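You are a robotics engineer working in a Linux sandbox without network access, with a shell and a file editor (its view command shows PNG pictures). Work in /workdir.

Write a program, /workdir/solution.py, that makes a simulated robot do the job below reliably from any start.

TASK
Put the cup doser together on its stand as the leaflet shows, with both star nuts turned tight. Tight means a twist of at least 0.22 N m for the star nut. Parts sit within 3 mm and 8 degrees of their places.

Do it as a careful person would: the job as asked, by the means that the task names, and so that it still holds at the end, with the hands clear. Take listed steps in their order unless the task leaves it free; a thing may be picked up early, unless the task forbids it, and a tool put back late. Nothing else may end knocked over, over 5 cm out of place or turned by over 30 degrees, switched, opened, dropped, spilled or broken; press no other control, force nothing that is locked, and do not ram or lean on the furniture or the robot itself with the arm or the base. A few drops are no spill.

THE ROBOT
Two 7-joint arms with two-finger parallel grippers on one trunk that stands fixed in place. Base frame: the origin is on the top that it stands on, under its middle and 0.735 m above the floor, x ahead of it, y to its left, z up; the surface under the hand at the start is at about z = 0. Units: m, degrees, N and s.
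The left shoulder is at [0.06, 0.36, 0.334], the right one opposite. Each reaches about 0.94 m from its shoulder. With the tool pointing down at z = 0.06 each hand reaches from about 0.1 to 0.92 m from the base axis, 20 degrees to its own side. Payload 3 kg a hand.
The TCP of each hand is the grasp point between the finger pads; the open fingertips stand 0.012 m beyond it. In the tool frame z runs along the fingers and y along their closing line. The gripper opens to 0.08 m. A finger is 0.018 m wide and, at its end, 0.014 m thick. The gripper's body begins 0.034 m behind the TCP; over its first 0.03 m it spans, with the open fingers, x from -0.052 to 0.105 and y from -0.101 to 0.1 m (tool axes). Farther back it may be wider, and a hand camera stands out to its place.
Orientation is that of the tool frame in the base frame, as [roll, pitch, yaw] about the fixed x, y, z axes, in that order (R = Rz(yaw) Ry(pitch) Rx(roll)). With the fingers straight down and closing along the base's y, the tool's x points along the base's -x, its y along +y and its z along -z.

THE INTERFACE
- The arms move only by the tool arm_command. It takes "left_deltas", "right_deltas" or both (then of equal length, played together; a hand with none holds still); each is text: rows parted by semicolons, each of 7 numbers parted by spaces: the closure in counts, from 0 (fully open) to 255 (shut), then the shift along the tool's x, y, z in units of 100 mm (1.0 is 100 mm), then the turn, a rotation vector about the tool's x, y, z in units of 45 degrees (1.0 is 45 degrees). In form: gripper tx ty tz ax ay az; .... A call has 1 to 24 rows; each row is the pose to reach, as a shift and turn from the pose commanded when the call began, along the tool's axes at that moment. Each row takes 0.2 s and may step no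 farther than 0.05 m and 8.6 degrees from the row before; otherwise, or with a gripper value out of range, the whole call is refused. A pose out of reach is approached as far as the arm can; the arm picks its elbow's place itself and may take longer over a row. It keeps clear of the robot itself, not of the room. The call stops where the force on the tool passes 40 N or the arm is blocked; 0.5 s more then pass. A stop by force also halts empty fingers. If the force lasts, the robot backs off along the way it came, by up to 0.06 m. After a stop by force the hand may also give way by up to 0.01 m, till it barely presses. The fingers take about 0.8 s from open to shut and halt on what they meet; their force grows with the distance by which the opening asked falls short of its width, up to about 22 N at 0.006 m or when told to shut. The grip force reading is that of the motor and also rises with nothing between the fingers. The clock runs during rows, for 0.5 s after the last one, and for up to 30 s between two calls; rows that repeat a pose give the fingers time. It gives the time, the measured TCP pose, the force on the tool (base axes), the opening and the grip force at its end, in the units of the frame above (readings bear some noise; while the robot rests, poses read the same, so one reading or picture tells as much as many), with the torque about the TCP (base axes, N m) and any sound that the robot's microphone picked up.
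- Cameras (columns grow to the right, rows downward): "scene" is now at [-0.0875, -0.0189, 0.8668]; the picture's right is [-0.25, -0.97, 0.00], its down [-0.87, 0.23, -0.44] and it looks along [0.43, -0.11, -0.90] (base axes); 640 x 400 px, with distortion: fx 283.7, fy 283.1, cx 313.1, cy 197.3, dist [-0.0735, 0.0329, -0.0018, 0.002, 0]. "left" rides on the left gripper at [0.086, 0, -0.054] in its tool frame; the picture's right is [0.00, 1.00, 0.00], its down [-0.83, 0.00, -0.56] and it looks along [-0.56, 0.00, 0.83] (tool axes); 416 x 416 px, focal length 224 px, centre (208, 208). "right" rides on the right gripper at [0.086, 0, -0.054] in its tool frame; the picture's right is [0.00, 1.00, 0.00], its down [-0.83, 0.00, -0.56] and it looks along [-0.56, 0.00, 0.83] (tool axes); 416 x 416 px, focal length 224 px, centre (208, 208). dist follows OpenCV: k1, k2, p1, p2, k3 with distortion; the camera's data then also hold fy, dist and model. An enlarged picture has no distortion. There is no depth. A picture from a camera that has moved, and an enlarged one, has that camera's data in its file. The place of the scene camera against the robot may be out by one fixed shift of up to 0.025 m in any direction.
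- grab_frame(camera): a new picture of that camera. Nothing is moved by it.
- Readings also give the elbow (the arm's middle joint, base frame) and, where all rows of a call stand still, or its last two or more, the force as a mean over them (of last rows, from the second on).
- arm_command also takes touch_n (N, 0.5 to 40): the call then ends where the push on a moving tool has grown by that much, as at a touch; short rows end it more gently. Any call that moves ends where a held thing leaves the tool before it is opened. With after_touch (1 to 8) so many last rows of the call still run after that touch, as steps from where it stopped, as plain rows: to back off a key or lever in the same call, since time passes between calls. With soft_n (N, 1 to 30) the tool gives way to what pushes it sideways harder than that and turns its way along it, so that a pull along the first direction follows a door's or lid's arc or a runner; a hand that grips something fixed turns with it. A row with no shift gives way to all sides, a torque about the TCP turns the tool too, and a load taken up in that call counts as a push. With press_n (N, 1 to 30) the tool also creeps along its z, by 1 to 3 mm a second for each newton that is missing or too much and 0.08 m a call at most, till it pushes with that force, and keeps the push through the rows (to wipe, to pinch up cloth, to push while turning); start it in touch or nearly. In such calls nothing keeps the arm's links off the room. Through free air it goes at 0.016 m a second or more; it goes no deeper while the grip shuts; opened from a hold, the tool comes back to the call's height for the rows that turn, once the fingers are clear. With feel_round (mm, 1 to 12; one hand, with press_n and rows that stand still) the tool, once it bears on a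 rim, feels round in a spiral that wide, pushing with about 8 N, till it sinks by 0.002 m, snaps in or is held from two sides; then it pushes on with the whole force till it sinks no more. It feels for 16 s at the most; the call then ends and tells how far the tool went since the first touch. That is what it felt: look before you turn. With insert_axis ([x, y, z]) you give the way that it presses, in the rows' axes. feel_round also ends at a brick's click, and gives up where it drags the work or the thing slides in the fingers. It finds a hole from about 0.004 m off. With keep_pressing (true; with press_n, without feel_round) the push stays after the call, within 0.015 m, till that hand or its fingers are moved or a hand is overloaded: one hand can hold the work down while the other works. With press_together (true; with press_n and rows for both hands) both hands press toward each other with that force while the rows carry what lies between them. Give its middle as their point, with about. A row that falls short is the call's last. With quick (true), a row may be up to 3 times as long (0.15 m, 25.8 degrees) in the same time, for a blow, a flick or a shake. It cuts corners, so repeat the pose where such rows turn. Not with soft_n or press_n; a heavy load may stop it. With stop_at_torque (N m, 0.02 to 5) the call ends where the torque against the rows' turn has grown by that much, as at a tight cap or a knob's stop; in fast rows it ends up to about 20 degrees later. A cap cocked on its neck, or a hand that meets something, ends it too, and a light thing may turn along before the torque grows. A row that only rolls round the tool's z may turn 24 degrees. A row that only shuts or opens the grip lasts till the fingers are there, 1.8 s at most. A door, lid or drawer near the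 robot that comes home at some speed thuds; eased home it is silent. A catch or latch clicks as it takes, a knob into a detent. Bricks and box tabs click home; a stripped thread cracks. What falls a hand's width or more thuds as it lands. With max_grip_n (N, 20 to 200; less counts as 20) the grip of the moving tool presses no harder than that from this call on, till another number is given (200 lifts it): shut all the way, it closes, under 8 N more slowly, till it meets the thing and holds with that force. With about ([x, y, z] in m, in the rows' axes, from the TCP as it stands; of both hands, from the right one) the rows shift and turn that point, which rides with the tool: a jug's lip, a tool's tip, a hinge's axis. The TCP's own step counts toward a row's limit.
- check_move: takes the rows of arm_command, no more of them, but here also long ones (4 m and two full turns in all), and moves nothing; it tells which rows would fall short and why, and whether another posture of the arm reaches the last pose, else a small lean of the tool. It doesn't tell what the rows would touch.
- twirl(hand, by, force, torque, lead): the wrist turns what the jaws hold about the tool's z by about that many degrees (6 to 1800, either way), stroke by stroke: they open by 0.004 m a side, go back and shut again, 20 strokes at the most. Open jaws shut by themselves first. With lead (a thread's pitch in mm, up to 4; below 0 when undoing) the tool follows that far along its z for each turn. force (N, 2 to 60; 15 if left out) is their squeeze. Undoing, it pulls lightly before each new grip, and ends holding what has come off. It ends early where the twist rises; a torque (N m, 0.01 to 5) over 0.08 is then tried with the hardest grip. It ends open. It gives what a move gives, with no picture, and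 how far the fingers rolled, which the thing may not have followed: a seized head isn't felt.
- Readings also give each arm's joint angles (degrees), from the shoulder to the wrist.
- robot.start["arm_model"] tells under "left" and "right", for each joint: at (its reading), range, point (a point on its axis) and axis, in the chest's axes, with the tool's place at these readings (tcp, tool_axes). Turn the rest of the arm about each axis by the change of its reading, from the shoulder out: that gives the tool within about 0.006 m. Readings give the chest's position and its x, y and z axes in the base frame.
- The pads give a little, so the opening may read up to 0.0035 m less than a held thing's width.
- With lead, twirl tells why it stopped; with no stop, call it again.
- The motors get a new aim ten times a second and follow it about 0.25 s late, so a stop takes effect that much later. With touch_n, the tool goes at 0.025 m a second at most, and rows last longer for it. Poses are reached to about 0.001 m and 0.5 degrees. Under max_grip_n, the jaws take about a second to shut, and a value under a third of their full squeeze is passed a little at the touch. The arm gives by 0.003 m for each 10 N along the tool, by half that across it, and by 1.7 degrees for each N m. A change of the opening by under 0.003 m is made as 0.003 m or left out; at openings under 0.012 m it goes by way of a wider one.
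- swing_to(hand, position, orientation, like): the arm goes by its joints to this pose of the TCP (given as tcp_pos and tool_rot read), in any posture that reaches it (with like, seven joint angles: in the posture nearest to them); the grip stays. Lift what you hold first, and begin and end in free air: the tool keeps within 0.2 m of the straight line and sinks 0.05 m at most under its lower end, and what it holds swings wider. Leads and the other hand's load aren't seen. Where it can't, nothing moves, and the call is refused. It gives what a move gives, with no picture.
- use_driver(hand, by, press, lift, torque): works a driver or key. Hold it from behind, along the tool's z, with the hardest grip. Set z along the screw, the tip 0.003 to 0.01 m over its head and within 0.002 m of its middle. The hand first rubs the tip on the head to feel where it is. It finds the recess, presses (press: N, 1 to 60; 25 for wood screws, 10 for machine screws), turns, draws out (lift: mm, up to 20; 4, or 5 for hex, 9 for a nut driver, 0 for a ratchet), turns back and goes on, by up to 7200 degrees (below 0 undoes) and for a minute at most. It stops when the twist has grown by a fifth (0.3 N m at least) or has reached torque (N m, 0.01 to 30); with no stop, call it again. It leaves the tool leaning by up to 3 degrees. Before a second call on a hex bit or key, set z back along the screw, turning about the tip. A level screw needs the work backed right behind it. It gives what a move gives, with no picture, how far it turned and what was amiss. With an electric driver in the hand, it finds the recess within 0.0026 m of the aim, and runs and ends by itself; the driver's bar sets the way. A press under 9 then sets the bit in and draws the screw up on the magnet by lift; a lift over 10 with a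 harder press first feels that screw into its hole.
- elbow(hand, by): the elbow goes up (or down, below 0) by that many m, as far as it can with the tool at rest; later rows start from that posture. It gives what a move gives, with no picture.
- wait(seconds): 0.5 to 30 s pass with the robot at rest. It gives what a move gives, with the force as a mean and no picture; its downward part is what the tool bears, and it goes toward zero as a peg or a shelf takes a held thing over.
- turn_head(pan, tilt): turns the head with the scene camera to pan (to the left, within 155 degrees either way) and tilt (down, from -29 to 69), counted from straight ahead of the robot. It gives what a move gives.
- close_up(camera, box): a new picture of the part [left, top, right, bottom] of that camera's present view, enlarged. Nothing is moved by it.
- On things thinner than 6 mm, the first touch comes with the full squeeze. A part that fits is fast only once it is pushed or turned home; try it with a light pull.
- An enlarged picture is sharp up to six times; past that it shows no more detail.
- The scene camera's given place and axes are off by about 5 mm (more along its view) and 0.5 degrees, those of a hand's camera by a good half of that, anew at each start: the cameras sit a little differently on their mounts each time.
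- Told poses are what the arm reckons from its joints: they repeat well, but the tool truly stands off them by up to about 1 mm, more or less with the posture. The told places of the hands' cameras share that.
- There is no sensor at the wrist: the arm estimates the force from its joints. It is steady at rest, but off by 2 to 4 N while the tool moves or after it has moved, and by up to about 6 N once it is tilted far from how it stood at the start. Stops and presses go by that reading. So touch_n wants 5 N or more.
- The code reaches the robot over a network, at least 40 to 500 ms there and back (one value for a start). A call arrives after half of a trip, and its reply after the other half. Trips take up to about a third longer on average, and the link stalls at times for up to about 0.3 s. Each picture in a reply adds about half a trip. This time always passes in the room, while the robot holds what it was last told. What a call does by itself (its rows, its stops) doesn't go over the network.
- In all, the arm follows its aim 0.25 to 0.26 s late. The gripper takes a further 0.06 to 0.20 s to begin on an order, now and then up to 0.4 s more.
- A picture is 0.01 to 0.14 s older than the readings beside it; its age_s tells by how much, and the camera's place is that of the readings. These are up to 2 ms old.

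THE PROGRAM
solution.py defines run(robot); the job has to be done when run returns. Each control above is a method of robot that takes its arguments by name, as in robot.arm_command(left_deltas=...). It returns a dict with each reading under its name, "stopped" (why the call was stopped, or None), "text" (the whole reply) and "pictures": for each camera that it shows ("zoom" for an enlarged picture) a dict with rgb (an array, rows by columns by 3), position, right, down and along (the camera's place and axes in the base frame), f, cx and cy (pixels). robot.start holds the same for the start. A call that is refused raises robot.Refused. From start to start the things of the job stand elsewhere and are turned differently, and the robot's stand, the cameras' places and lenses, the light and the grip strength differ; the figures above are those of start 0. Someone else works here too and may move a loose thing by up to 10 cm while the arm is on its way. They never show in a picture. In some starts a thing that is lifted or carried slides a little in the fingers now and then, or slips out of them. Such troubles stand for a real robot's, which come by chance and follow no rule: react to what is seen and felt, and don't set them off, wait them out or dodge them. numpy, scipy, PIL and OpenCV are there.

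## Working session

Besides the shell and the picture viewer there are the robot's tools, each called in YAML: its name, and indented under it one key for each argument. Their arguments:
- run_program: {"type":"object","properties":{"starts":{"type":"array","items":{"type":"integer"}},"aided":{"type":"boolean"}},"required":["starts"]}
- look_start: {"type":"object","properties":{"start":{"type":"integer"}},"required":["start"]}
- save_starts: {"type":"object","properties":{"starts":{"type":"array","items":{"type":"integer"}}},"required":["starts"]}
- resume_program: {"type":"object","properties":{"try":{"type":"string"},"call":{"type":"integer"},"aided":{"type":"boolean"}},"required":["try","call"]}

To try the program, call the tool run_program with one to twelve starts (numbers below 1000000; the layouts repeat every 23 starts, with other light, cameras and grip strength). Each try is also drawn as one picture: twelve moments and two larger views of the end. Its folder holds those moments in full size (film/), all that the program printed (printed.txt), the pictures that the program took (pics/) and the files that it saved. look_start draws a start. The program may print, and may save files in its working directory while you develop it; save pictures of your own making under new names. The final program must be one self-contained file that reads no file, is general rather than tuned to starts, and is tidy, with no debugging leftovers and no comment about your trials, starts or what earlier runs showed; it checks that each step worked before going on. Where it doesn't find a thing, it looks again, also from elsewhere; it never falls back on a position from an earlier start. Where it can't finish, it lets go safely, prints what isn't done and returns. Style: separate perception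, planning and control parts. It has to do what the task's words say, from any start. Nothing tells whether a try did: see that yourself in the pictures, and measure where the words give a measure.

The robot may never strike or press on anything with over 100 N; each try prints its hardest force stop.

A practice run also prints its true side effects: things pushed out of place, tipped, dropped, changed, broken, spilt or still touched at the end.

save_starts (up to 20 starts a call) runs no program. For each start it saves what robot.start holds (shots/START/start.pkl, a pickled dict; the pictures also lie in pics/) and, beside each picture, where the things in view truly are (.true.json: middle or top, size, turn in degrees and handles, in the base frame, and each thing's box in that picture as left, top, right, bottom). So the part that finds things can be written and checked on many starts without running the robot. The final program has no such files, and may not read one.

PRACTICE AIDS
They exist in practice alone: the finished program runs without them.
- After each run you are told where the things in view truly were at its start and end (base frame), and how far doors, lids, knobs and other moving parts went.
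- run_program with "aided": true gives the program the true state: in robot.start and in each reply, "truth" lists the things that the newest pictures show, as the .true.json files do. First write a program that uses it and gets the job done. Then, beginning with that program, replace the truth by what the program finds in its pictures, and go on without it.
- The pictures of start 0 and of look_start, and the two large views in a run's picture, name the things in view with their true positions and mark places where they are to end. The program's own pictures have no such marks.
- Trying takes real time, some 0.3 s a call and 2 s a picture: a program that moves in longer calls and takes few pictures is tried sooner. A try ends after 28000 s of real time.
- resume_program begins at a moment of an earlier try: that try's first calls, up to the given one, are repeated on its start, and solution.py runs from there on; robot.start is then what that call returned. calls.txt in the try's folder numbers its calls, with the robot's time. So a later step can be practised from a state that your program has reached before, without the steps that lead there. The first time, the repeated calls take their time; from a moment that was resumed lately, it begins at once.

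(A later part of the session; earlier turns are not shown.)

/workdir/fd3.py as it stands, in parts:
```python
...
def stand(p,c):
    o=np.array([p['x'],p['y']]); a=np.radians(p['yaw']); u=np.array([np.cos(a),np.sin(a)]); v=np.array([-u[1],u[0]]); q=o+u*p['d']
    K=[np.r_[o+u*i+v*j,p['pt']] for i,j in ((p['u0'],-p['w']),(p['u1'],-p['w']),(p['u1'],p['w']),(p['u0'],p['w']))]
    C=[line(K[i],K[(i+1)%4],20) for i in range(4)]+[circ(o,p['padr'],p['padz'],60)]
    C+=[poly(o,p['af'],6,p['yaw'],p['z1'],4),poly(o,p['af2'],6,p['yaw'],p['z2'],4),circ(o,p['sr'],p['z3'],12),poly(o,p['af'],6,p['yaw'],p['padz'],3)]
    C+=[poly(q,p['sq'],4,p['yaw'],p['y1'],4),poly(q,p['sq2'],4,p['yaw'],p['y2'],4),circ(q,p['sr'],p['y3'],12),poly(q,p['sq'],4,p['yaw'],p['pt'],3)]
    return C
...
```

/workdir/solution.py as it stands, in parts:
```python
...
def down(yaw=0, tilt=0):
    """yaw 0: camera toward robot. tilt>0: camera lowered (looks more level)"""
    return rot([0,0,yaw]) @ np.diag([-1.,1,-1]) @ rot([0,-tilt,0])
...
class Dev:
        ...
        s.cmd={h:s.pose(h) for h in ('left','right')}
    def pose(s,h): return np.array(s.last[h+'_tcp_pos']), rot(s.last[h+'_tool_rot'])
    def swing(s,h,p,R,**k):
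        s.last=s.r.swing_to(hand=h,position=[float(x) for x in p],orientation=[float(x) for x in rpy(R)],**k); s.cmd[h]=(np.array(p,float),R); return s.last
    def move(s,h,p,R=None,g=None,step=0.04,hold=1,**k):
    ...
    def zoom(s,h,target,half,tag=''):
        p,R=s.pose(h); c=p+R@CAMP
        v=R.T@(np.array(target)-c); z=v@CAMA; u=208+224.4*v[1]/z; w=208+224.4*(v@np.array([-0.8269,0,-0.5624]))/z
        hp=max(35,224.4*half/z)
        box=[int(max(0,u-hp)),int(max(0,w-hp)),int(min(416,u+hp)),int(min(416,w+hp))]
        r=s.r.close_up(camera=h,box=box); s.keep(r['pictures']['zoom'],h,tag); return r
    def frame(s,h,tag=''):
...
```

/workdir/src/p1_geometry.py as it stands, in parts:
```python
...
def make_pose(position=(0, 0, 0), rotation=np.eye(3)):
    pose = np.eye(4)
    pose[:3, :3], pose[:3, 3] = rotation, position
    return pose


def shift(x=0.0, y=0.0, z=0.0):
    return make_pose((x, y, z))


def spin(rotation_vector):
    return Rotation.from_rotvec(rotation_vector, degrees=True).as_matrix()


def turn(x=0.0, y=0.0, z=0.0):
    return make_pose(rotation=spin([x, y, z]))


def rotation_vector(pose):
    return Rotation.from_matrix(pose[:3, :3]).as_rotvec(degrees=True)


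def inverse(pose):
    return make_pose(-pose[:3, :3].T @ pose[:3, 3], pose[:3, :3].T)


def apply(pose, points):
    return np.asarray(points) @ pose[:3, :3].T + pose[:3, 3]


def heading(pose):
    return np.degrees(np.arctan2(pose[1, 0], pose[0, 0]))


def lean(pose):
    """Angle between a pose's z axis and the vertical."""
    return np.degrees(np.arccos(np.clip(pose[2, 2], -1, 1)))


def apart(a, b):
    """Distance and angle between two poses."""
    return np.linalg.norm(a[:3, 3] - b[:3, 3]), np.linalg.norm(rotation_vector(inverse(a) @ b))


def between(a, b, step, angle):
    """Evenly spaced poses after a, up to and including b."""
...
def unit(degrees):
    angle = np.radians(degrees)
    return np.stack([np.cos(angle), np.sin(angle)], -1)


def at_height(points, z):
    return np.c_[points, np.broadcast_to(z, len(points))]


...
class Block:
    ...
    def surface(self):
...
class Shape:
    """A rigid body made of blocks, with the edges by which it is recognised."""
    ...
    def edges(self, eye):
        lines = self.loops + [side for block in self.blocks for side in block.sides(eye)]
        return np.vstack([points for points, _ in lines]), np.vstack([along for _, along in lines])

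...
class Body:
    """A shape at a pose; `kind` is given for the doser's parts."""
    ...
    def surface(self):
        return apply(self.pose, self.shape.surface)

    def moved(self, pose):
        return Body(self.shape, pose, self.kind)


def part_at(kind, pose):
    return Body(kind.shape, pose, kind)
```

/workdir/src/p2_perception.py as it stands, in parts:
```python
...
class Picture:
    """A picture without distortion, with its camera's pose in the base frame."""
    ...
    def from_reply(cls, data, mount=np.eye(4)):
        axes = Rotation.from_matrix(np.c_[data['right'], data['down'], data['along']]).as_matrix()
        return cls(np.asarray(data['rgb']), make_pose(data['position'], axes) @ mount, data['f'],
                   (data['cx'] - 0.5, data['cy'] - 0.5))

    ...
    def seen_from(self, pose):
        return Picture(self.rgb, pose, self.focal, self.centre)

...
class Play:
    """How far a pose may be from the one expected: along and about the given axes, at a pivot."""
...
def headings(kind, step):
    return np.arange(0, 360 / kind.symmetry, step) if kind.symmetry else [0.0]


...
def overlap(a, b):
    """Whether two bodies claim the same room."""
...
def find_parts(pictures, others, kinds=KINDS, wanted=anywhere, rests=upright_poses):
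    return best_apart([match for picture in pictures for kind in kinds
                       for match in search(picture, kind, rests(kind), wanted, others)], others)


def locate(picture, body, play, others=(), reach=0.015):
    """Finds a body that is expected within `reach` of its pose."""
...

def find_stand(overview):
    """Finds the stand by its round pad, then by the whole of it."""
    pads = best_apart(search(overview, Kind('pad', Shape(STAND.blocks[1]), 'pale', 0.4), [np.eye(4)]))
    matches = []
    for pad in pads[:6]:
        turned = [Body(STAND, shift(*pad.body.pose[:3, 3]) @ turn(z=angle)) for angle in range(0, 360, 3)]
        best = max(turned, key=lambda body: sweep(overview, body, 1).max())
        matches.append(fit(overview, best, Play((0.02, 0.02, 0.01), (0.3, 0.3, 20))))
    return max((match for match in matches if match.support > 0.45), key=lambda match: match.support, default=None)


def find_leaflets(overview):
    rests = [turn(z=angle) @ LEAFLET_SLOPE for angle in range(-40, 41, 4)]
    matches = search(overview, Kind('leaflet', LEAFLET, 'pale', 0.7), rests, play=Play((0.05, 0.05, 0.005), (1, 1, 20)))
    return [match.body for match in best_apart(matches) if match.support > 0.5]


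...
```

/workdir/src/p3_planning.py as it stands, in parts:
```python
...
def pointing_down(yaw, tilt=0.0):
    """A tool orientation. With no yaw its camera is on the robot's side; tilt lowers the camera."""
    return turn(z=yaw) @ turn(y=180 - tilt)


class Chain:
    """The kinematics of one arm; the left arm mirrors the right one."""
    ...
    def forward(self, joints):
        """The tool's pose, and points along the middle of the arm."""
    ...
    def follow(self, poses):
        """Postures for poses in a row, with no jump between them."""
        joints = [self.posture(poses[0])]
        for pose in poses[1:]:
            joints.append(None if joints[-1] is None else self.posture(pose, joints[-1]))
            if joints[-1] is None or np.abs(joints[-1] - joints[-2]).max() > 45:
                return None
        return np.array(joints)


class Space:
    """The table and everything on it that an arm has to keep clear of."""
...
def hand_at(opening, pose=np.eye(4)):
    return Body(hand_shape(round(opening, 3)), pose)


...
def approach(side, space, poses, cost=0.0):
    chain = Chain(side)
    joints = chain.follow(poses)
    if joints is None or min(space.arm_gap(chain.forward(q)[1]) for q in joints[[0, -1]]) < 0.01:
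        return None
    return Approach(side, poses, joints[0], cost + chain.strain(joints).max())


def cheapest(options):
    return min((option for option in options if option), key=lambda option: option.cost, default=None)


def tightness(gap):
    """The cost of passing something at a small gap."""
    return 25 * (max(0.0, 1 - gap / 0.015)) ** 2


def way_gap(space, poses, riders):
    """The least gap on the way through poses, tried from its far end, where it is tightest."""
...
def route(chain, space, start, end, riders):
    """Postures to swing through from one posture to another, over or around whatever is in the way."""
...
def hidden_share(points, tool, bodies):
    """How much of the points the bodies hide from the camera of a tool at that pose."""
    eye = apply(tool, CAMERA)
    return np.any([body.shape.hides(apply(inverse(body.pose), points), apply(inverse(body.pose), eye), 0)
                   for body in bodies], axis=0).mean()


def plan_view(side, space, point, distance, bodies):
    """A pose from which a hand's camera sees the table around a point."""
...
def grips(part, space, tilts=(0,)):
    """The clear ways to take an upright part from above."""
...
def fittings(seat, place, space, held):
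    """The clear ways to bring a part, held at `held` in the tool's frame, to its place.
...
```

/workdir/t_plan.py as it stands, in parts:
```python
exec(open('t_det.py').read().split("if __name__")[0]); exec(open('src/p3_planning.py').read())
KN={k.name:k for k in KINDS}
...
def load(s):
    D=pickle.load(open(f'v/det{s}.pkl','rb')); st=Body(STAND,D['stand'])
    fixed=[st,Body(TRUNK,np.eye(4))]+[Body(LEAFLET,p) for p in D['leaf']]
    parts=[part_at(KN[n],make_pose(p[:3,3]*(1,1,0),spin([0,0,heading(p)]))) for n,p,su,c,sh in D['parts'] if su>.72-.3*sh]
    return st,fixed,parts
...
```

```bash
cd /workdir && cat > src/p4_control.py <<'E'


# --------------------------------------------------------------------------------------
# Control
# --------------------------------------------------------------------------------------

class Setback(Exception):
    """A step did not work; the job looks again and takes another run at it."""


class Link:
    """The robot, with its latest readings."""

    def __init__(self, robot):
        self.robot, self.readings = robot, robot.start

    def call(self, control, **arguments):
        try:
            reply = getattr(self.robot, control)(**arguments)
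        except self.robot.Refused as refusal:
            raise Setback(f'{control} was refused: {refusal}') from refusal
        if 'left_tcp_pos' in reply:
            self.readings = reply
        return reply

    def close_up(self, camera, box, mount=np.eye(4)):
        reply = self.call('close_up', camera=camera, box=[int(side) for side in box])
        return Picture.from_reply(reply['pictures']['zoom'], mount)


class Arm:
    VIEW, FOCAL = 416, 224
    ROWS = 22

    def __init__(self, link, side):
        self.link, self.side, self.chain = link, side, Chain(side)
        self.closure = int(np.clip(round(255 * (1 - self.width / 0.08)), 0, 255))
        self.mount = None       # how the camera truly sits, once that has been measured
        self.load = None        # the part between the fingers, in the tool frame

    def reading(self, name):
        return self.link.readings[f'{self.side}_{name}']

    @property
    def pose(self):
        return make_pose(self.reading('tcp_pos'), Rotation.from_euler('xyz', self.reading('tool_rot'), True).as_matrix())

    @property
    def joints(self):
        return np.array(self.reading('joint angles'))

    @property
    def width(self):
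        return self.reading('width')

    @property
    def parked(self):
        return np.abs(self.joints - PARKED).max() < 15

    @property
    def riders(self):
        return [hand_at(self.width)] + ([self.load] if self.load else [])

    @property
    def carried(self):
        return self.load.moved(self.pose @ self.load.pose)

    @property
    def fingers(self):
        """What of the hand can hide things from its own camera."""
        return Body(Shape(*hand_at(self.width).shape.blocks[:7]), self.pose)

    def rows(self, poses, **options):
        start = inverse(self.pose)
        steps = [np.r_[(start @ pose)[:3, 3] / 0.1, rotation_vector(start @ pose) / 45] for pose in poses]
        text = ';'.join(f'{self.closure} ' + ' '.join(f'{number:.5f}' for number in step) for step in steps)
        return self.link.call('arm_command', **{f'{self.side}_deltas': text}, **options)

    def move(self, *poses, step=0.02, **options):
        """Goes straight through the poses. Tells whether it got there without being stopped."""
        way = [pose for a, b in zip([self.pose, *poses], poses) for pose in between(a, b, step, 7)]
        for first in range(0, len(way), self.ROWS):
            part = way[first:first + self.ROWS]
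            stopped = self.rows(part + part[-1:], **options)['stopped']
            self.check_load()
            if stopped or apart(self.pose, part[-1])[0] > 0.006:
                return False
        return True

    def go(self, *poses, step=0.02, **options):
        if not self.move(*poses, step=step, **options):
            raise Setback(f'the {self.side} hand was stopped on its way')

    def settle(self, pose):
        """Goes to a nearby pose as exactly as the arm can."""
        for _ in range(3):
            distance, angle = apart(self.pose, pose)
            if distance < 0.2 * MM and angle < 0.25:
                break
            self.go(pose, step=0.01)

    def swing(self, postures):
        for posture in postures:
            pose = self.chain.forward(posture)[0]
            angles = Rotation.from_matrix(pose[:3, :3]).as_euler('xyz', degrees=True)
            reply = self.link.call('swing_to', hand=self.side, position=pose[:3, 3].tolist(),
                                   orientation=angles.tolist(), like=posture.tolist())
            self.check_load()
            if reply['stopped']:
                raise Setback(f'the {self.side} arm was stopped in a swing')

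    def open(self, opening):
        self.load = None
        closure = int(np.clip(round(255 * (1 - opening / 0.08)), 0, 255))
        if closure != self.closure:
            self.closure = closure
            self.rows([self.pose])

    def shut(self):
        self.closure = 255
        self.rows([self.pose])

    def check_load(self):
        if self.load and self.width < self.load.kind.width - 0.009:
            name, self.load = self.load.kind.name, None
            raise Setback(f'the {name} slipped out of the fingers')

    def look(self, points=None):
        """A picture from the hand's camera, enlarged to the given points."""
        box = [0, 0, self.VIEW, self.VIEW]
        if points is not None:
            offsets = apply(inverse(self.pose), points) - CAMERA
            pixels = (self.VIEW / 2 + self.FOCAL * offsets @ np.c_[(0, 1, 0), np.cross(SIGHT, (0, 1, 0))]
                      / np.maximum(offsets @ SIGHT, 0.01)[:, None])
            half = np.clip(np.ptp(pixels, axis=0).max() / 2 + 14, 45, self.VIEW / 2)
            middle = np.clip((pixels.min(0) + pixels.max(0)) / 2, half, self.VIEW - half)
            corner = np.round(middle - half)
            box = [*corner, *np.minimum(corner + int(2 * half), self.VIEW)]
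        return self.link.close_up(self.side, box, np.eye(4) if self.mount is None else self.mount)

    def twirl(self, degrees, lead, torque):
        return self.link.call('twirl', hand=self.side, by=degrees, lead=lead, torque=torque)


class Head:
    PAN, TILT = 0, 65
    TILES = [(u, v, u + 213, v + 133) for v in (75, 170) for u in (30, 152, 274, 396)]

    def __init__(self, link):
        self.link, self.mount = link, np.eye(4)
        link.call('turn_head', pan=self.PAN, tilt=self.TILT)

    def overview(self):
        return self.link.close_up('scene', (0, 0, 640, 400))

    def tiles(self):
        return [self.link.close_up('scene', box) for box in self.TILES]
E
cat > src/p5_task.py <<'E'


# --------------------------------------------------------------------------------------
# The job
# --------------------------------------------------------------------------------------

class Workplace:
    """What is known of the table: the stand with what is fitted on it, the loose parts and the leaflets."""

    def __init__(self):
        self.stand = None
        self.leaflets, self.loose = [], []
        self.fitted = {}        # seat: its part's pose in the stand's frame
        self.ground = []        # places that are known to be on the table

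    def base(self, seat, fitted=None):
        """The body that a seat belongs to."""
        return next((part_at(seat.on, self.stand.pose @ pose) for other, pose in (fitted or self.fitted).items()
                     if other.kind is seat.on), self.stand)

    def place(self, seat, fitted=None):
        return self.base(seat, fitted).pose @ seat.pose

    def fitted_before(self, seat):
        """What will have been fitted when a seat's turn comes."""
        fitted = dict(self.fitted)
        for other in SEATS[:SEATS.index(seat)]:
            fitted.setdefault(other, inverse(self.stand.pose) @ self.place(other, fitted))
        return fitted

    def fixtures(self, fitted=None):
        if self.stand is None:
            return [Body(TRUNK, np.eye(4))]
        return [Body(TRUNK, np.eye(4)), self.stand, *self.leaflets,
                *(part_at(seat.kind, self.stand.pose @ pose) for seat, pose in (fitted or self.fitted).items())]

    def bodies(self, without=None, fitted=None):
        return [body for body in self.fixtures(fitted) + self.loose
                if without is None or body.shape is not without.shape or apart(body.pose, without.pose)[0] > 5 * MM]

    def space(self, without=None, fitted=None):
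        props = [Body(LEAFLET_PROP, leaflet.pose @ inverse(LEAFLET_SLOPE)) for leaflet in self.leaflets]
        return Space(self.bodies(without, fitted) + props)

    def needed(self, kind):
        return sum(seat.kind is kind and seat not in self.fitted for seat in SEATS)

    def missing(self):
        return [kind for kind in KINDS if sum(part.kind is kind for part in self.loose) < self.needed(kind)]

    def add(self, matches):
        for match in matches:
            if match.body.kind in self.missing() and not any(overlap(match.body, part) for part in self.loose):
                self.loose.append(on_table(match.body))
                self.ground.append(match.body.middle[:2])


def on_table(part):
    return part.moved(make_pose(part.pose[:3, 3] * (1, 1, 0), spin([0, 0, heading(part.pose)])))


@dataclass
class Pick:
    part: Body
    grip: Grip
    way: Approach

    @property
    def cost(self):
        return self.way.cost

    @property
    def held(self):
        return inverse(self.grip.poses[-1]) @ self.part.pose


class Planner:
    """Chooses arms, grips and places."""

    def __init__(self, workplace, arms):
        self.workplace, self.arms = workplace, arms

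    def effort(self, arm, pose):
        """What it costs to get an arm to a pose."""
        distance, angle = apart(arm.pose, pose)
        return 4 if arm.parked else min(2.0, 40 * distance + angle / 10) + 2 * distance

    def picks(self, part, arm, space, options):
        ways = [(grip, approach(arm.side, space, grip.poses, grip.cost + self.effort(arm, grip.poses[0])))
                for grip in options]
        return sorted((Pick(part, grip, way) for grip, way in ways if way), key=lambda pick: pick.cost)

    def fitting(self, arm, seat, held, space, fitted=None):
        place = self.workplace.place(seat, fitted)
        mouth = apply(place, at_height(0.014 * unit(np.arange(0, 360, 30)), seat.depth + 2 * MM))
        bodies = self.workplace.fixtures(fitted)[1:]
        options = sorted(fittings(seat, place, space, held), key=lambda option: option[0])
        return cheapest(approach(arm.side, space, poses, cost + 8 * hidden_share(mouth, poses[1], bodies)
                                 + self.effort(arm, poses[0])) for cost, poses in options)

    def direct_pick(self, part, seat, fitted=None):
        """A pick from which the same arm can bring the part to its seat."""
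        space = self.workplace.space(part, fitted)
        options, best = grips(part, space), None
        for arm in self.arms.values():
            for pick in self.picks(part, arm, space, options)[:2]:
                fitting = self.fitting(arm, seat, pick.held, space, fitted)
                if fitting:
                    pick.way.cost += fitting.cost
                    best = cheapest([best, pick])
                    break
        return best

    def any_pick(self, part):
        space = self.workplace.space(part)
        options = grips(part, space, (0, -15, 15, -30, 28, -45))
        return cheapest(pick for arm in self.arms.values() for pick in self.picks(part, arm, space, options))

    def set_down(self, arm, seat):
        """A way to put the arm's load on a free spot from which it can be brought to its seat later."""
        workplace, kind = self.workplace, arm.load.kind
        fitted = workplace.fitted_before(seat)
        space = workplace.space(fitted=fitted)
        border = cv2.convexHull(np.float32(workplace.ground))
        spots = [np.array(spot) for spot in itertools.product(np.arange(0.15, 0.65, 0.03), np.arange(-0.7, 0.7, 0.03))
                 if cv2.pointPolygonTest(border, tuple(map(float, spot)), False) > 0]
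        room = [space.tree.query([*spot, 0.015])[0] - kind.shape.high[1] for spot in spots]
        ranked = sorted((np.hypot(*spot - workplace.stand.pose[:2, 3]) + 0.5 * np.hypot(*spot - arm.pose[:2, 3])
                         - 4 * min(free, 0.06), tuple(spot)) for spot, free in zip(spots, room) if free > 0.025)
        hand = hand_at(kind.width + 0.014)
        for _, spot in ranked[:150]:
            options = []
            for yaw in range(0, 360, 30):
                part = part_at(kind, shift(*spot) @ turn(z=yaw))
                tool = part.pose @ inverse(arm.load.pose)
                poses = [shift(z=0.09) @ tool, shift(z=0.006) @ tool, tool]
                gap = way_gap(space, poses, [hand, arm.load])
                way = approach(arm.side, space, poses, tightness(gap)) if gap > 0.008 else None
                if way:
                    options.append((way, part))
            for way, part in sorted(options, key=lambda option: option[0].cost)[:4 if kind is SCRAPER else 1]:
                if self.direct_pick(part, seat, fitted):
                    return way
        return None


class Job:
    ATTEMPTS = 10
    THREAD_PITCH = 1.25
    TORQUE = 0.35

    def __init__(self, robot):
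        self.link = Link(robot)
        self.arms = {side: Arm(self.link, side) for side in ('left', 'right')}
        self.workplace = Workplace()
        self.planner = Planner(self.workplace, self.arms)
        self.head = Head(self.link)
        self.scene_error = np.eye(4)

    # Getting about

    def travel(self, arm, posture):
        for other in self.arms.values():
            if other is not arm:
                self.park(other)
        self.swing(arm, posture)

    def swing(self, arm, posture):
        stops = route(arm.chain, self.workplace.space(), arm.joints, posture, arm.riders)
        if stops is None:
            raise Setback(f'no clear way for the {arm.side} arm')
        arm.swing(stops)

    def park(self, arm):
        if not arm.parked:
            self.swing(arm, PARKED)

    # Looking

    def survey(self):
        """Finds the stand, measures the cameras against it, and finds the loose parts."""
        workplace = self.workplace
        for arm in self.arms.values():
            self.park(arm)
        overview, tiles = self.head.overview(), self.head.tiles()
        found = find_stand(overview)
        if found is None:
            raise Setback('the stand was not found')
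        seen = fit(max(tiles, key=lambda tile: tile.edges(found.body)[2]), found.body,
                   Play((0.02, 0.02, 0.02), (0.3, 0.3, 5)), reach=6 * MM).body
        workplace.stand = on_table(seen)
        level = shift(z=-seen.pose[2, 3])
        leaflets = [body.moved(inverse(level) @ body.pose) for body in find_leaflets(overview.seen_from(level @ overview.pose))]
        workplace.leaflets = [body.moved(level @ body.pose) for body in leaflets]
        self.calibrate(self.arms['right' if seen.pose[1, 3] > -0.1 else 'left'])
        self.scene_error = workplace.stand.pose @ inverse(seen.pose)
        workplace.leaflets = [body.moved(self.scene_error @ body.pose) for body in leaflets]
        workplace.ground += list(workplace.stand.surface[:, :2])
        self.take_stock(tiles)

    def take_stock(self, tiles):
        workplace = self.workplace
        tiles = [tile.seen_from(self.scene_error @ tile.pose) for tile in tiles]
        workplace.loose = []
        workplace.add(find_parts(tiles, workplace.fixtures(), workplace.missing()))
        self.look_around(HIDDEN_PLACES)

    def look_around(self, places):
        """Looks at places with the hands' cameras while parts are missing."""
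        workplace = self.workplace
        for place in places:
            if not workplace.missing():
                return
            space, bodies = workplace.space(), workplace.bodies()
            views = [plan_view(side, space, np.array([*place, 0]), 0.32, bodies) for side in self.arms]
            for view in filter(None, views):
                view.cost += self.planner.effort(self.arms[view.side], view.poses[0])
            view = cheapest(views)
            if view:
                arm = self.ready(view.side)
                self.travel(arm, view.posture)
                workplace.add(find_parts([arm.look()], bodies + [arm.fingers], workplace.missing()))

    def ready(self, side):
        arm = self.arms[side]
        if arm.mount is None:
            self.calibrate(arm)
        return arm

    def calibrate(self, arm):
        """Measures how a hand's camera sits by rolling the hand over the stand."""
        workplace = self.workplace
        above = shift(*workplace.stand.pose[:2, 3], 0.19)
        options = [approach(arm.side, workplace.space(), [shift(*offset) @ above @ pointing_down(first + roll)
                                                          for roll in range(0, 181, 30)], 30 * np.hypot(*offset))
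                   for first in range(0, 360, 30) for offset in ((0, 0), (0.03, 0.06), (0.03, -0.06))]
        way = cheapest(options)
        if way is None:
            raise Setback(f'the {arm.side} arm cannot reach the stand')
        self.travel(arm, way.posture)
        views = []
        for posture in arm.chain.follow(way.poses)[::3]:
            if views:
                arm.swing([np.r_[way.posture[:6], posture[6]]])
            arm.go(arm.pose)
            picture, others = arm.look(), workplace.bodies(workplace.stand) + [arm.fingers]
            rough = locate(picture, workplace.stand, Play((0.02, 0.02, 0.005), (0.5, 0.5, 5)), others, 0.04)
            views.append(fit(picture, rough.body, Play((0.005, 0.005, 0.005), (1, 1, 1)), others))
            if views[-1].support < 0.4:
                raise Setback('the stand was not where it had been seen')
            workplace.stand = on_table(views[-1].body)
        arm.mount, workplace.stand = calibrate(views, workplace.stand)

    def review(self, arm, part):
        """Looks at a loose part and its neighbours from above. Gives the part as it now stands, if it is there."""
        workplace, picture = self.workplace, arm.look()
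        fixtures, gone = workplace.fixtures() + [arm.fingers], []
        for body in sorted(workplace.loose, key=lambda body: body is not part):
            others = fixtures + [other for other in workplace.loose if other is not body]
            if body is part or (apart(body.pose, part.pose)[0] < 0.2 and picture.edges(body, others)[2] > 0.8):
                match = locate(picture, body, ON_TABLE, others)
                if match.sure:
                    body.pose = on_table(match.body).pose
                else:
                    gone.append(body)
        workplace.loose = [body for body in workplace.loose if body not in gone]
        if gone:
            workplace.add(find_parts([picture], fixtures + workplace.loose, workplace.missing()))
        return part not in gone

    # Taking and putting down

    def take(self, part, plan):
        """Takes a loose part with the pick that `plan` gives for it. Gives the arm that holds it."""
        for _ in range(4):
            pick = plan(part)
            if pick is None:
                raise Setback(f'the {part.kind.name} cannot be gripped where it lies')
            arm = self.ready(pick.way.side)
            arm.open(pick.grip.opening)
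            distance, angle = apart(arm.pose, pick.grip.poses[0])
            if distance < 0.02 and angle < 12 and getattr(part, 'seen_by', None) is arm:
                self.grip(arm, pick)
                return arm
            self.travel(arm, pick.way.posture)
            arm.go(arm.pose)
            if not self.review(arm, part):
                raise Setback(f'the {part.kind.name} is no longer where it was')
            part.seen_by = arm
        raise Setback(f'the {part.kind.name} could not be approached')

    def grip(self, arm, pick):
        part, (above, near, _) = pick.part, pick.grip.poses
        held = pick.held
        arm.go(above, near, touch_n=10)
        match = locate(arm.look(part.surface), part, ON_TABLE, self.workplace.bodies(part) + [arm.fingers], 0.005)
        if not match.sure or np.linalg.norm(match.body.middle - part.middle) > 4 * MM:
            arm.go(above)
            part.seen_by = None
            raise Setback(f'the {part.kind.name} moved')
        seen = match.body.pose
        correction = make_pose(seen[:3, 3], spin([0, 0, heading(seen)])) @ inverse(part.pose)
        around = correction @ pick.grip.poses[-1]
        arm.go(correction @ near, around, step=0.005, touch_n=8)
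        held = inverse(arm.pose) @ correction @ part.pose
        arm.shut()
        if abs(arm.width - part.kind.width) > 6 * MM:
            arm.open(pick.grip.opening)
            arm.go(near, above)
            raise Setback(f'the {part.kind.name} was missed')
        self.workplace.loose.remove(part)
        arm.load = part.moved(shift(y=-held[1, 3]) @ held)
        arm.go(shift(z=3 * MM) @ around, shift(z=3 * MM) @ near, above)

    def measure_load(self, arm, picture):
        """Finds how the part sits between the fingers now."""
        tool, part = arm.pose, arm.carried
        others = [arm.fingers] + self.workplace.fixtures()[1:]
        axes, pads = tool[:3, :3], apply(tool, (0, 0, 0.007))
        firm = fit(picture, part, Play((0.7 * MM, 0.3 * MM, 0.2 * MM), (0.1, 0.2, 1.5), axes, pads), others)
        slid = locate(picture, part, Play((0.008, 0.5 * MM, 0.008), (1, 10, 8), axes, pads), others, 0.008)
        match = slid if slid.support > firm.support + 0.06 else firm
        if match.support < 0.3:
            raise Setback(f'the {part.kind.name} does not sit in the fingers as it should')
        arm.load = part.moved(inverse(tool) @ match.body.pose)

    def relocate(self, part, seat):
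        """Moves a part that cannot be brought to its seat from where it lies to a free spot."""
        arm = self.take(part, self.planner.any_pick)
        self.measure_load(arm, arm.look(arm.carried.surface))
        self.put_down(arm, seat)

    def put_down(self, arm, seat):
        way = self.planner.set_down(arm, seat)
        if way is None:
            raise Setback(f'there is no free spot for the {arm.load.kind.name}')
        self.travel(arm, way.posture)
        arm.go(way.poses[1], touch_n=10)
        arm.move(shift(z=-2 * MM) @ way.poses[2], step=0.0015, touch_n=5)
        part = on_table(arm.carried)
        arm.open(part.kind.width + 0.014)
        self.workplace.loose.append(part)
        arm.go(way.poses[0])

    def clear_ahead(self):
        """Moves those parts away now that the growing doser would shut in."""
        workplace = self.workplace
        for part in list(workplace.loose):
            seat = next(seat for seat in reversed(SEATS) if seat.kind is part.kind)
            if np.linalg.norm(part.middle - workplace.stand.middle) < 0.3:
                if not grips(part, workplace.space(part, workplace.fitted_before(seat))) and self.planner.any_pick(part):
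                    self.relocate(part, seat)

    def fetch(self, seat):
        """Gets a part for a seat into a hand that can bring it there."""
        workplace, planner = self.workplace, self.planner
        for _ in range(3):
            parts = [part for part in workplace.loose if part.kind is seat.kind]
            if not parts:
                for arm in self.arms.values():
                    self.park(arm)
                self.take_stock(self.head.tiles())
                continue
            pick = cheapest(planner.direct_pick(part, seat) for part in parts)
            if pick:
                return self.take(pick.part, lambda part: planner.direct_pick(part, seat))
            pick = cheapest(planner.any_pick(part) for part in parts)
            if pick is None:
                raise Setback(f'the {seat.kind.name} cannot be gripped where it lies')
            self.relocate(pick.part, seat)
        raise Setback(f'no {seat.kind.name} was found')

    # Fitting

    def sight_seat(self, arm, picture, seat):
        """Where a seat is, as this hand's camera sees it."""
        workplace = self.workplace
        base = workplace.base(seat)
        others = workplace.bodies(base) + [arm.fingers] + ([arm.carried] if arm.load else [])
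        play = Play((1.5 * MM, 1.5 * MM, 0.4 * MM), (0.05, 0.05, 1.5 if seat.on else 0.15))
        match = fit(picture, base, play, others)
        if match.support < 0.35:
            raise Setback('the stand is not where it was')
        if seat.on:
            holder = next(other for other in workplace.fitted if other.kind is seat.on)
            workplace.fitted[holder] = workplace.fitted[holder] @ turn(z=heading(inverse(base.pose) @ match.body.pose))
        return match.body.pose @ seat.pose

    def aim(self, arm, seat):
        """Looks at the load and its seat in one picture; gives the tool's pose that would seat it."""
        close = np.vstack([arm.carried.surface, apply(self.workplace.place(seat), at_height(0.04 * unit(np.arange(0, 360, 45)), seat.depth))])
        picture = arm.look(close if seat.on else None)
        self.measure_load(arm, picture)
        place = self.sight_seat(arm, picture, seat)
        twist = heading(inverse(place) @ arm.carried.pose)
        if seat.kind.symmetry and seat.kind is not NUT:
            twist = np.round(twist * seat.kind.symmetry / 360) * 360 / seat.kind.symmetry
        return place @ turn(z=twist) @ inverse(arm.load.pose)

    def insert(self, arm, seat):
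        workplace, kind = self.workplace, seat.kind
        way = self.planner.fitting(arm, seat, arm.load.pose, workplace.space())
        if way is None:
            self.put_down(arm, seat)
            raise Setback(f'the {kind.name} has to be gripped anew')
        short = (way.poses[-1] @ arm.load.pose)[2, 3] - workplace.place(seat)[2, 3]
        self.travel(arm, way.posture)
        arm.go(arm.pose)
        seated = self.aim(arm, seat)
        above = shift(z=arm.pose[2, 3] - seated[2, 3]) @ seated
        arm.go(above, shift(z=seat.depth + 3 * MM) @ seated, touch_n=10)
        seated = self.aim(arm, seat)
        arm.settle(shift(z=seat.depth + 2 * MM) @ seated)
        if kind is NUT:
            self.tighten(arm, seat, seated)
        else:
            goal = shift(z=short) @ seated
            if not (arm.move(shift(z=seat.depth - 8 * MM) @ seated, step=0.0012, touch_n=6)
                    and arm.move(goal, step=0.003, touch_n=7)) and arm.pose[2, 3] > goal[2, 3] + 2 * MM:
                arm.rows([arm.pose] * 3, press_n=8, feel_round=3)
                if arm.pose[2, 3] > goal[2, 3] + 2 * MM:
                    arm.go(above)
                    raise Setback(f'the {kind.name} did not go in')
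            arm.open(kind.width + 2 * RELEASE)
        arm.go(shift(z=above[2, 3] - arm.pose[2, 3]) @ arm.pose)
        self.confirm(arm, seat, seated @ inverse(seated) @ workplace.place(seat))

    def tighten(self, arm, seat, seated):
        arm.move(shift(z=seat.depth - 4 * MM) @ seated, step=0.001, touch_n=5)
        arm.load = None
        for _ in range(8):
            reply = arm.twirl(1800, self.THREAD_PITCH, self.TORQUE)
            if reply['stopped']:
                break
        arm.closure = 0
        arm.open(NUT.width + 0.012)

    def confirm(self, arm, seat, place):
        """Looks whether a part has gone all the way down."""
        workplace = self.workplace
        picture = arm.look()
        place = self.sight_seat(arm, picture, seat)
        others = workplace.bodies() + [arm.fingers]
        play = Play((0.4 * MM, 0.4 * MM, 0.01), (0.5, 0.5, 10))
        twists = headings(seat.kind, 15) if seat.kind is NUT else [0]
        match = max((fit(picture, part_at(seat.kind, shift(z=z) @ place @ turn(z=twist)), play, others)
                     for z in np.arange(0, seat.depth + 0.004, 0.004) for twist in twists), key=lambda match: match.support)
        if match.support < 0.35 or abs(match.body.pose[2, 3] - place[2, 3]) > 2 * MM:
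            print('NOT SEATED', seat.kind.name, match.support, match.body.pose[2, 3] - place[2, 3])
        twist = heading(inverse(place) @ match.body.pose)
        workplace.fitted[seat] = inverse(workplace.stand.pose) @ workplace.place(seat) @ turn(z=twist)

    def fit_part(self, seat):
        for _ in range(self.ATTEMPTS):
            try:
                arm = next((arm for arm in self.arms.values() if arm.load), None) or self.fetch(seat)
                self.insert(arm, seat)
                return
            except Setback as setback:
                print(f'Trying again: {setback}.')
        raise Setback(f'the {seat.kind.name} could not be fitted')

    def run(self):
        try:
            self.survey()
            self.clear_ahead()
            for seat in SEATS:
                self.fit_part(seat)
            print('The cup doser is assembled.')
        except Setback as setback:
            left = ', '.join(seat.kind.name for seat in SEATS if seat not in self.workplace.fitted)
            print(f'Not finished: {setback}. Still to be fitted: {left}.')
        for arm in self.arms.values():
            self.park(arm)


HIDDEN_PLACES = [(0.25, -0.62), (0.25, 0.6), (0.1, 0.0), (0.05, -0.2), (0.05, 0.2), (0.45, -0.75), (0.45, 0.7)]


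def run(robot):
    Job(robot).run()
E
cat > src/dev_tail.py <<'E'


# ---- development only ----
import pickle, time, traceback, sys
np.set_printoptions(precision=4, suppress=True, linewidth=200)
LOG = dict(pics=[], fits=[], calls=[])
T0 = time.time()
def _p(*a): print(f'[{len(LOG["calls"])}]', *a)
_call = Link.call
def call(self, control, **a):
    try: r = _call(self, control, **a)
    except Setback as e: _p('REFUSED', control, e); raise
    keep = {k: v for k, v in r.items() if k != 'pictures'}
    LOG['calls'].append((control, a, keep))
    opts = {k: v for k, v in a.items() if not k.endswith('deltas')}
    if control == 'twirl' or 'press_n' in a or r.get('stopped'):
        side = a.get('hand') or ('left' if 'left_deltas' in a else 'right')
        _p('  call', control, {k: v for k, v in opts.items() if k not in ('position', 'orientation', 'like')}, 'stopped:', r.get('stopped'), r.get(side + '_tcp_pos'), 'F', r.get(side + '_ft_force'), 'w', r.get(side + '_width'),
           {k: v for k, v in keep.items() if not k.startswith(('left_', 'right_', 'chest', 'head', 'text', 'stopped', 'left joints', 'right joints'))})
    elif 'sound' in r: _p('  sound', r['sound'])
    return r
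Link.call = call
_cu = Link.close_up
def close_up(self, camera, box, mount=np.eye(4)):
    p = _cu(self, camera, box, mount); p.index = len(LOG['pics'])
    LOG['pics'].append(dict(cam=camera, call=len(LOG['calls']), jpg=cv2.imencode('.png', p.rgb)[1], pose=p.pose, focal=p.focal, centre=p.centre))
    return p
Link.close_up = close_up
def _name(b):
    return b.kind.name if b.kind else 'stand' if b.shape is STAND else 'leaflet' if b.shape is LEAFLET else 'trunk' if b.shape is TRUNK else ('fingers', 2 * (b.shape.blocks[0].outline.centre[1] - b.shape.blocks[0].outline.halves[1]))
def _wrap(name):
    f = globals()[name]
    def g(picture, body, play, others=(), *a, **k):
        m = f(picture, body, play, others, *a, **k)
        caller = sys._getframe(1).f_code.co_name
        if caller not in ('search', 'find_stand', '<genexpr>', '<listcomp>') and hasattr(picture, 'index'):
            d = (m.body.pose[:3, 3] - body.pose[:3, 3]) * 1000; rv = rotation_vector(m.body.pose @ inverse(body.pose))
            LOG['fits'].append(dict(pic=picture.index, caller=caller, how=name, name=_name(body), start=body.pose.copy(), pose=m.body.pose.copy(), support=m.support, play=vars(play), others=[(_name(o), o.pose.copy()) for o in others]))
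            _p(f'  {name} p{picture.index} {caller} {_name(body)} sup {m.support:.2f} shown {m.shown:.2f}' + (f' col {m.colour:.2f}' if body.kind else ''), 'd', d.round(2), 'r', rv.round(2))
        return m
    globals()[name] = g
_wrap('fit'); _wrap('locate')
def _trace(cls, name, show):
    f = getattr(cls, name)
    def g(self, *a, **k):
        _p(name, show(self, *a), f't={self.link.readings["t"]} real={time.time() - T0:.0f} cpu={time.process_time():.0f}')
        return f(self, *a, **k)
    setattr(cls, name, g)
_trace(Job, 'fit_part', lambda s, seat: f'==== {SEATS.index(seat)} {seat.kind.name}')
_trace(Job, 'grip', lambda s, arm, pick: f'{arm.side} {pick.part.kind.name} {pick.part.pose[:2, 3]} cost {pick.cost:.1f} tilt {180 - lean(pick.grip.poses[-1]):.0f} q {arm.joints}')
_trace(Job, 'relocate', lambda s, part, seat: f'{part.kind.name} {part.pose[:2, 3]}')
_trace(Job, 'clear_ahead', lambda s: [(b.kind.name, b.pose[:2, 3].round(3).tolist()) for b in s.workplace.loose] + [k.name for k in s.workplace.missing()])
_trace(Job, 'take_stock', lambda s, t: '')
_trace(Job, 'insert', lambda s, arm, seat: f'{arm.side} w {arm.width} held {arm.load.pose[:3, 3] * 1000}')
_cal = calibrate
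def calibrate(views, stand):
    m, s = _cal(views, stand); _p('calibrated', m[:3, 3] * 1000, rotation_vector(m), s.pose[:3, 3], heading(s.pose)); return m, s
_run = run
def run(robot):
    try: _run(robot)
    except Exception: traceback.print_exc(file=sys.stdout)
    finally:
        pickle.dump(LOG, open('log.pkl', 'wb')); _p('END real', round(time.time() - T0), 'cpu', round(time.process_time()))
E
cat > build.sh <<'E'
#!/bin/bash
cd /workdir; cat src/p[1-9]_*.py > solution.py; [ "$1" = final ] || cat src/dev_tail.py >> solution.py; python3 -c "import solution" && wc -l solution.py
E
chmod +x build.sh; ./build.sh
```

```text
1674 solution.py
```

run_program:
  starts: [8]

```text
start 8: the program ran to its end; ended at 50 s after 25 calls; force stops 0; side effects: none; picture: runs/008_start8/film.png
truly, at the start (base frame, m): thrust ring middle [0.197, -0.015, 0.005], turned -102.0 degrees; cup disc middle [0.427, 0.187, 0.013], turned -55.0 degrees; dose spacer middle [0.324, -0.519, 0.007], turned 55.0 degrees; liner disc middle [0.393, -0.39, 0.013], turned -87.0 degrees; dosing cup middle [0.128, -0.026, 0.019], turned -72.0 degrees; cup liner middle [0.272, -0.339, 0.02], turned 39.0 degrees; dosing cup middle [0.216, -0.113, 0.019], turned 24.0 degrees; dosing cup middle [0.292, 0.347, 0.019], turned 155.0 degrees; cup liner middle [0.333, -0.251, 0.02], turned 175.0 degrees; dosing cup middle [0.106, 0.069, 0.019], turned 88.0 degrees; cup liner middle [0.594, -0.514, 0.02], turned 72.0 degrees; dosing cup middle [0.49, 0.418, 0.019], turned 13.0 degrees; cup liner middle [0.472, -0.512, 0.02], turned -131.0 degrees; dosing cup middle [0.368, 0.409, 0.019], turned -130.0 degrees; cup liner middle [0.473, -0.634, 0.02], turned -45.0 degrees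; post sleeve middle [0.656, -0.376, 0.036], turned 76.0 degrees
truly, at the end (base frame, m): thrust ring middle [0.197, -0.015, 0.005], turned -102.0 degrees; cup disc middle [0.427, 0.187, 0.013], turned -55.0 degrees; dose spacer middle [0.324, -0.519, 0.007], turned 55.0 degrees; liner disc middle [0.393, -0.39, 0.013], turned -87.0 degrees; dosing cup middle [0.128, -0.026, 0.019], turned -72.0 degrees; cup liner middle [0.272, -0.339, 0.02], turned 39.0 degrees; dosing cup middle [0.216, -0.113, 0.019], turned 24.0 degrees; dosing cup middle [0.292, 0.347, 0.019], turned 155.0 degrees; cup liner middle [0.333, -0.251, 0.02], turned 175.0 degrees; dosing cup middle [0.106, 0.069, 0.019], turned 88.0 degrees; cup liner middle [0.594, -0.514, 0.02], turned 72.0 degrees; dosing cup middle [0.49, 0.418, 0.019], turned 13.0 degrees; cup liner middle [0.472, -0.512, 0.02], turned -131.0 degrees; dosing cup middle [0.368, 0.409, 0.019], turned -130.0 degrees; cup liner middle [0.473, -0.634, 0.02], turned -45.0 degrees; post sleeve middle [0.656, -0.376, 0.036], turned 76.0 degrees
urvey stand sup 0.75 shown 1.00 d [ 0.53  0.43 -0.35] r [-0.37 -0.49 -0.18]
[19]   locate p9 calibrate stand sup 0.70 shown 1.00 d [-10.29  27.68  -2.35] r [-0.36 -0.24  1.01]
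[19]   fit p9 calibrate stand sup 0.69 shown 1.00 d [-0.03 -0.   -0.02] r [-0.01 -0.    0.02]
[22]   locate p10 calibrate stand sup 0.70 shown 0.94 d [ 4.05  1.2  -2.36] r [ 0.12 -0.55 -0.21]
[22]   fit p10 calibrate stand sup 0.70 shown 0.94 d [0.01 0.   0.02] r [ 0.01 -0.01  0.01]
[25]   locate p11 calibrate stand sup 0.76 shown 1.00 d [-1.06  3.9  -2.2 ] r [ 0.24 -0.18 -0.08]
[25]   fit p11 calibrate stand sup 0.76 shown 1.00 d [ 0.01  0.   -0.  ] r [ 0.   -0.01 -0.  ]
[25] calibrated [-0.9108  0.1118 -2.7237] [-0.0003 -0.3462 -0.1134] [ 0.3908 -0.0896 -0.    ] -89.85812776278586
[25] take_stock  t=48.4 real=38 cpu=7
Traceback (most recent call last):
  File "solution.py", line 1671, in run
    try: _run(robot)
         ~~~~^^^^^^^
  File "solution.py", line 1611, in run
    Job(robot).run()
    ~~~~~~~~~~~~~~^^
  File "solution.py", line 1595, in run
    self.survey()
    ~~~~~~~~~~~^^
  File "solution.py", line 1329, in survey
    self.take_stock(tiles)
    ~~~~~~~~~~~~~~~^^^^^^^
  File "solution.py", line 1658, in g
    return f(self, *a, **k)
  File "solution.py", line 1336, in take_stock
    self.look_around(HIDDEN_PLACES)
    ~~~~~~~~~~~~~~~~^^^^^^^^^^^^^^^
  File "solution.py", line 1345, in look_around
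    views = [plan_view(side, space, np.array([*place, 0]), 0.32, bodies) for side in self.arms]
             ~~~~~~~~~^^^^^^^^^^^^^^^^^^^^^^^^^^^^^^^^^^^^^^^^^^^^^^^^^^
  File "solution.py", line 916, in plan_view
    options.append(approach(side, space, [tool], 10 * hidden_share(around, tool, bodies) + 0.03 * abs(tilt + 15)))
                   ~~~~~~~~^^^^^^^^^^^^^^^^^^^^^^^^^^^^^^^^^^^^^^^^^^^^^^^^^^^^^^^^^^^^^^^^^^^^^^^^^^^^^^^^^^^^^^
  File "solution.py", line 832, in approach
    if joints is None or min(space.arm_gap(chain.forward(q)[1]) for q in joints[[0, -1]]) < 0.01:
                         ~~~^^^^^^^^^^^^^^^^^^^^^^^^^^^^^^^^^^^^^^^^^^^^^^^^^^^^^^^^^^^^^
  File "solution.py", line 832, in <genexpr>
    if joints is None or min(space.arm_gap(chain.forward(q)[1]) for q in joints[[0, -1]]) < 0.01:
                                           ~~~~~~~~~~~~~^^^
  File "solution.py", line 740, in forward
    q = np.radians(joints * self.signs)
                   ~~~~~~~^~~~~~~~~~~~
TypeError: unsupported operand type(s) for *: 'NoneType' and 'int'
[25] END real 69 cpu 37
```

```bash
cd /workdir && python3 - <<'E'
s=open('src/p3_planning.py').read()
s=s.replace('''        joints = [self.posture(poses[0])]
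        for pose in poses[1:]:
            joints.append(None if joints[-1] is None else self.posture(pose, joints[-1]))
            if joints[-1] is None or np.abs(joints[-1] - joints[-2]).max() > 45:
                return None
        return np.array(joints)''','''        joints = []
        for pose in poses:
            posture = self.posture(pose, *joints[-1:])
            if posture is None or (joints and np.abs(posture - joints[-1]).max() > 45):
                return None
            joints.append(posture)
        return np.array(joints)''')
open('src/p3_planning.py','w').write(s)
s=open('src/dev_tail.py').read()
i=s.index("_run = run")
s=s[:i]+'''_KN = {k.name: k for k in KINDS}
STATES = {}
_fp = Job.fit_part
def fit_part(self, seat):
    w = self.workplace
    STATES[len(LOG['calls'])] = dict(t=self.link.readings['t'], seat=SEATS.index(seat), stand=w.stand.pose.copy(), leaflets=[l.pose.copy() for l in w.leaflets], loose=[(b.kind.name, b.pose.copy()) for b in w.loose],
        fitted={SEATS.index(s): p.copy() for s, p in w.fitted.items()}, ground=list(w.ground), mounts={s: a.mount for s, a in self.arms.items()}, scene_error=self.scene_error)
    if seat not in w.fitted: _fp(self, seat)
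Job.fit_part = fit_part
def _restore(self, S):
    w = self.workplace
    w.stand = Body(STAND, S['stand']); w.leaflets = [Body(LEAFLET, p) for p in S['leaflets']]; w.loose = [part_at(_KN[n], p) for n, p in S['loose']]
    w.fitted = {SEATS[i]: p for i, p in S['fitted'].items()}; w.ground = S['ground']; self.scene_error = S['scene_error']
    for s, a in self.arms.items(): a.mount = S['mounts'][s]
_run = run
def run(robot):
    if robot.start.get('t', 1) > 0:
        S = pickle.load(open('/workdir/resume.pkl', 'rb'))
        if 'left_tcp_pos' not in robot.start: robot.start = robot.wait(seconds=0.5)
        Job.survey = lambda self: _restore(self, S); Job.clear_ahead = lambda self: None
    try: _run(robot)
    except Exception: traceback.print_exc(file=sys.stdout)
    finally:
        LOG['states'] = STATES
        pickle.dump(LOG, open('log.pkl', 'wb')); _p('END real', round(time.time() - T0), 'cpu', round(time.process_time()))
'''
open('src/dev_tail.py','w').write(s)
E
cat > resume.py <<'E'
import sys,pickle
S=pickle.load(open(f'runs/{sys.argv[1]}/log.pkl','rb'))['states']
for call,s in S.items():
    if s['seat']==int(sys.argv[2]): pickle.dump(s,open('resume.pkl','wb')); print('call',call,'t',s['t'])
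E
./build.sh
```

```text
1694 solution.py
```

run_program:
  starts: [8]

```text
start 8: the program ran to its end; ended at 290 s after 123 calls; force stops 0; side effects: none; picture: runs/009_start8/film.png
truly, at the start (base frame, m): thrust ring middle [0.197, -0.015, 0.005], turned -102.0 degrees; cup disc middle [0.427, 0.187, 0.013], turned -55.0 degrees; dose spacer middle [0.324, -0.519, 0.007], turned 55.0 degrees; liner disc middle [0.393, -0.39, 0.013], turned -87.0 degrees; dosing cup middle [0.128, -0.026, 0.019], turned -72.0 degrees; cup liner middle [0.272, -0.339, 0.02], turned 39.0 degrees; dosing cup middle [0.216, -0.113, 0.019], turned 24.0 degrees; dosing cup middle [0.292, 0.347, 0.019], turned 155.0 degrees; cup liner middle [0.333, -0.251, 0.02], turned 175.0 degrees; dosing cup middle [0.106, 0.069, 0.019], turned 88.0 degrees; cup liner middle [0.594, -0.514, 0.02], turned 72.0 degrees; dosing cup middle [0.49, 0.418, 0.019], turned 13.0 degrees; cup liner middle [0.472, -0.512, 0.02], turned -131.0 degrees; dosing cup middle [0.368, 0.409, 0.019], turned -130.0 degrees; cup liner middle [0.473, -0.634, 0.02], turned -45.0 degrees; post sleeve middle [0.656, -0.376, 0.036], turned 76.0 degrees
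truly, at the end (base frame, m): cup disc middle [0.39, -0.09, 0.039], turned -91.0 degrees; dose spacer middle [0.324, -0.519, 0.007], turned 55.0 degrees; liner disc middle [0.393, -0.39, 0.013], turned -87.0 degrees; dosing cup middle [0.128, -0.026, 0.019], turned -72.0 degrees; cup liner middle [0.272, -0.339, 0.02], turned 39.0 degrees; dosing cup middle [0.216, -0.113, 0.019], turned 24.0 degrees; dosing cup middle [0.292, 0.347, 0.019], turned 155.0 degrees; cup liner middle [0.333, -0.251, 0.02], turned 175.0 degrees; dosing cup middle [0.106, 0.069, 0.019], turned 88.0 degrees; cup liner middle [0.594, -0.514, 0.02], turned 72.0 degrees; dosing cup middle [0.49, 0.418, 0.019], turned 13.0 degrees; cup liner middle [0.472, -0.512, 0.02], turned -131.0 degrees; dosing cup middle [0.368, 0.409, 0.019], turned -130.0 degrees; cup liner middle [0.473, -0.634, 0.02], turned -45.0 degrees; post sleeve middle [0.39, -0.203, 0.048], turned 110.0 degrees; leaf scraper middle [0.596, 0.235, 0.01], turned -93.0 degrees
_load cup disc sup 0.69 shown 0.83 col 0.92 d [1.32 0.13 0.01] r [ 0.35 -0.17  0.04]
[100]   fit p28 sight_seat stand sup 0.69 shown 0.31 d [ 0.12 -0.26 -0.25] r [ 0.01 -0.04  0.02]
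[102]   fit p29 measure_load cup disc sup 0.67 shown 0.83 col 0.91 d [-0.07 -0.06 -0.03] r [0.06 0.01 0.09]
[102]   locate p29 measure_load cup disc sup 0.67 shown 0.83 col 0.91 d [-0.06 -0.06 -0.04] r [0.09 0.02 0.1 ]
[102]   fit p29 sight_seat stand sup 0.76 shown 0.17 d [-0.3  -0.39 -0.14] r [-0.   -0.02  0.11]
[110]   fit p30 sight_seat stand sup 0.49 shown 0.76 d [-0.15  0.06  0.3 ] r [ 0.02 -0.06  0.  ]
[110] fit_part ==== 3 dosing cup t=258.2 real=250 cpu=47
[111] REFUSED swing_to swing_to was refused: it found no way there; nothing moved
Trying again: swing_to was refused: it found no way there; nothing moved.
[111] REFUSED swing_to swing_to was refused: it found no way there; nothing moved
Trying again: swing_to was refused: it found no way there; nothing moved.
[111] REFUSED swing_to swing_to was refused: it found no way there; nothing moved
Trying again: swing_to was refused: it found no way there; nothing moved.
[111] REFUSED swing_to swing_to was refused: it found no way there; nothing moved
Trying again: swing_to was refused: it found no way there; nothing moved.
[111] REFUSED swing_to swing_to was refused: it found no way there; nothing moved
Trying again: swing_to was refused: it found no way there; nothing moved.
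[111] REFUSED swing_to swing_to was refused: it found no way there; nothing moved
Trying again: swing_to was refused: it found no way there; nothing moved.
[111] REFUSED swing_to swing_to was refused: it found no way there; nothing moved
Trying again: swing_to was refused: it found no way there; nothing moved.
[111] REFUSED swing_to swing_to was refused: it found no way there; nothing moved
Trying again: swing_to was refused: it found no way there; nothing moved.
[111] REFUSED swing_to swing_to was refused: it found no way there; nothing moved
Trying again: swing_to was refused: it found no way there; nothing moved.
[111] REFUSED swing_to swing_to was refused: it found no way there; nothing moved
Trying again: swing_to was refused: it found no way there; nothing moved.
Not finished: the dosing cup could not be fitted. Still to be fitted: dosing cup, dosing cup, dosing cup, dosing cup, dosing cup, dosing cup, dose spacer, liner disc, cup liner, cup liner, cup liner, cup liner, cup liner, cup liner, scraper, star nut, star nut.
[113] END real 285 cpu 63
```

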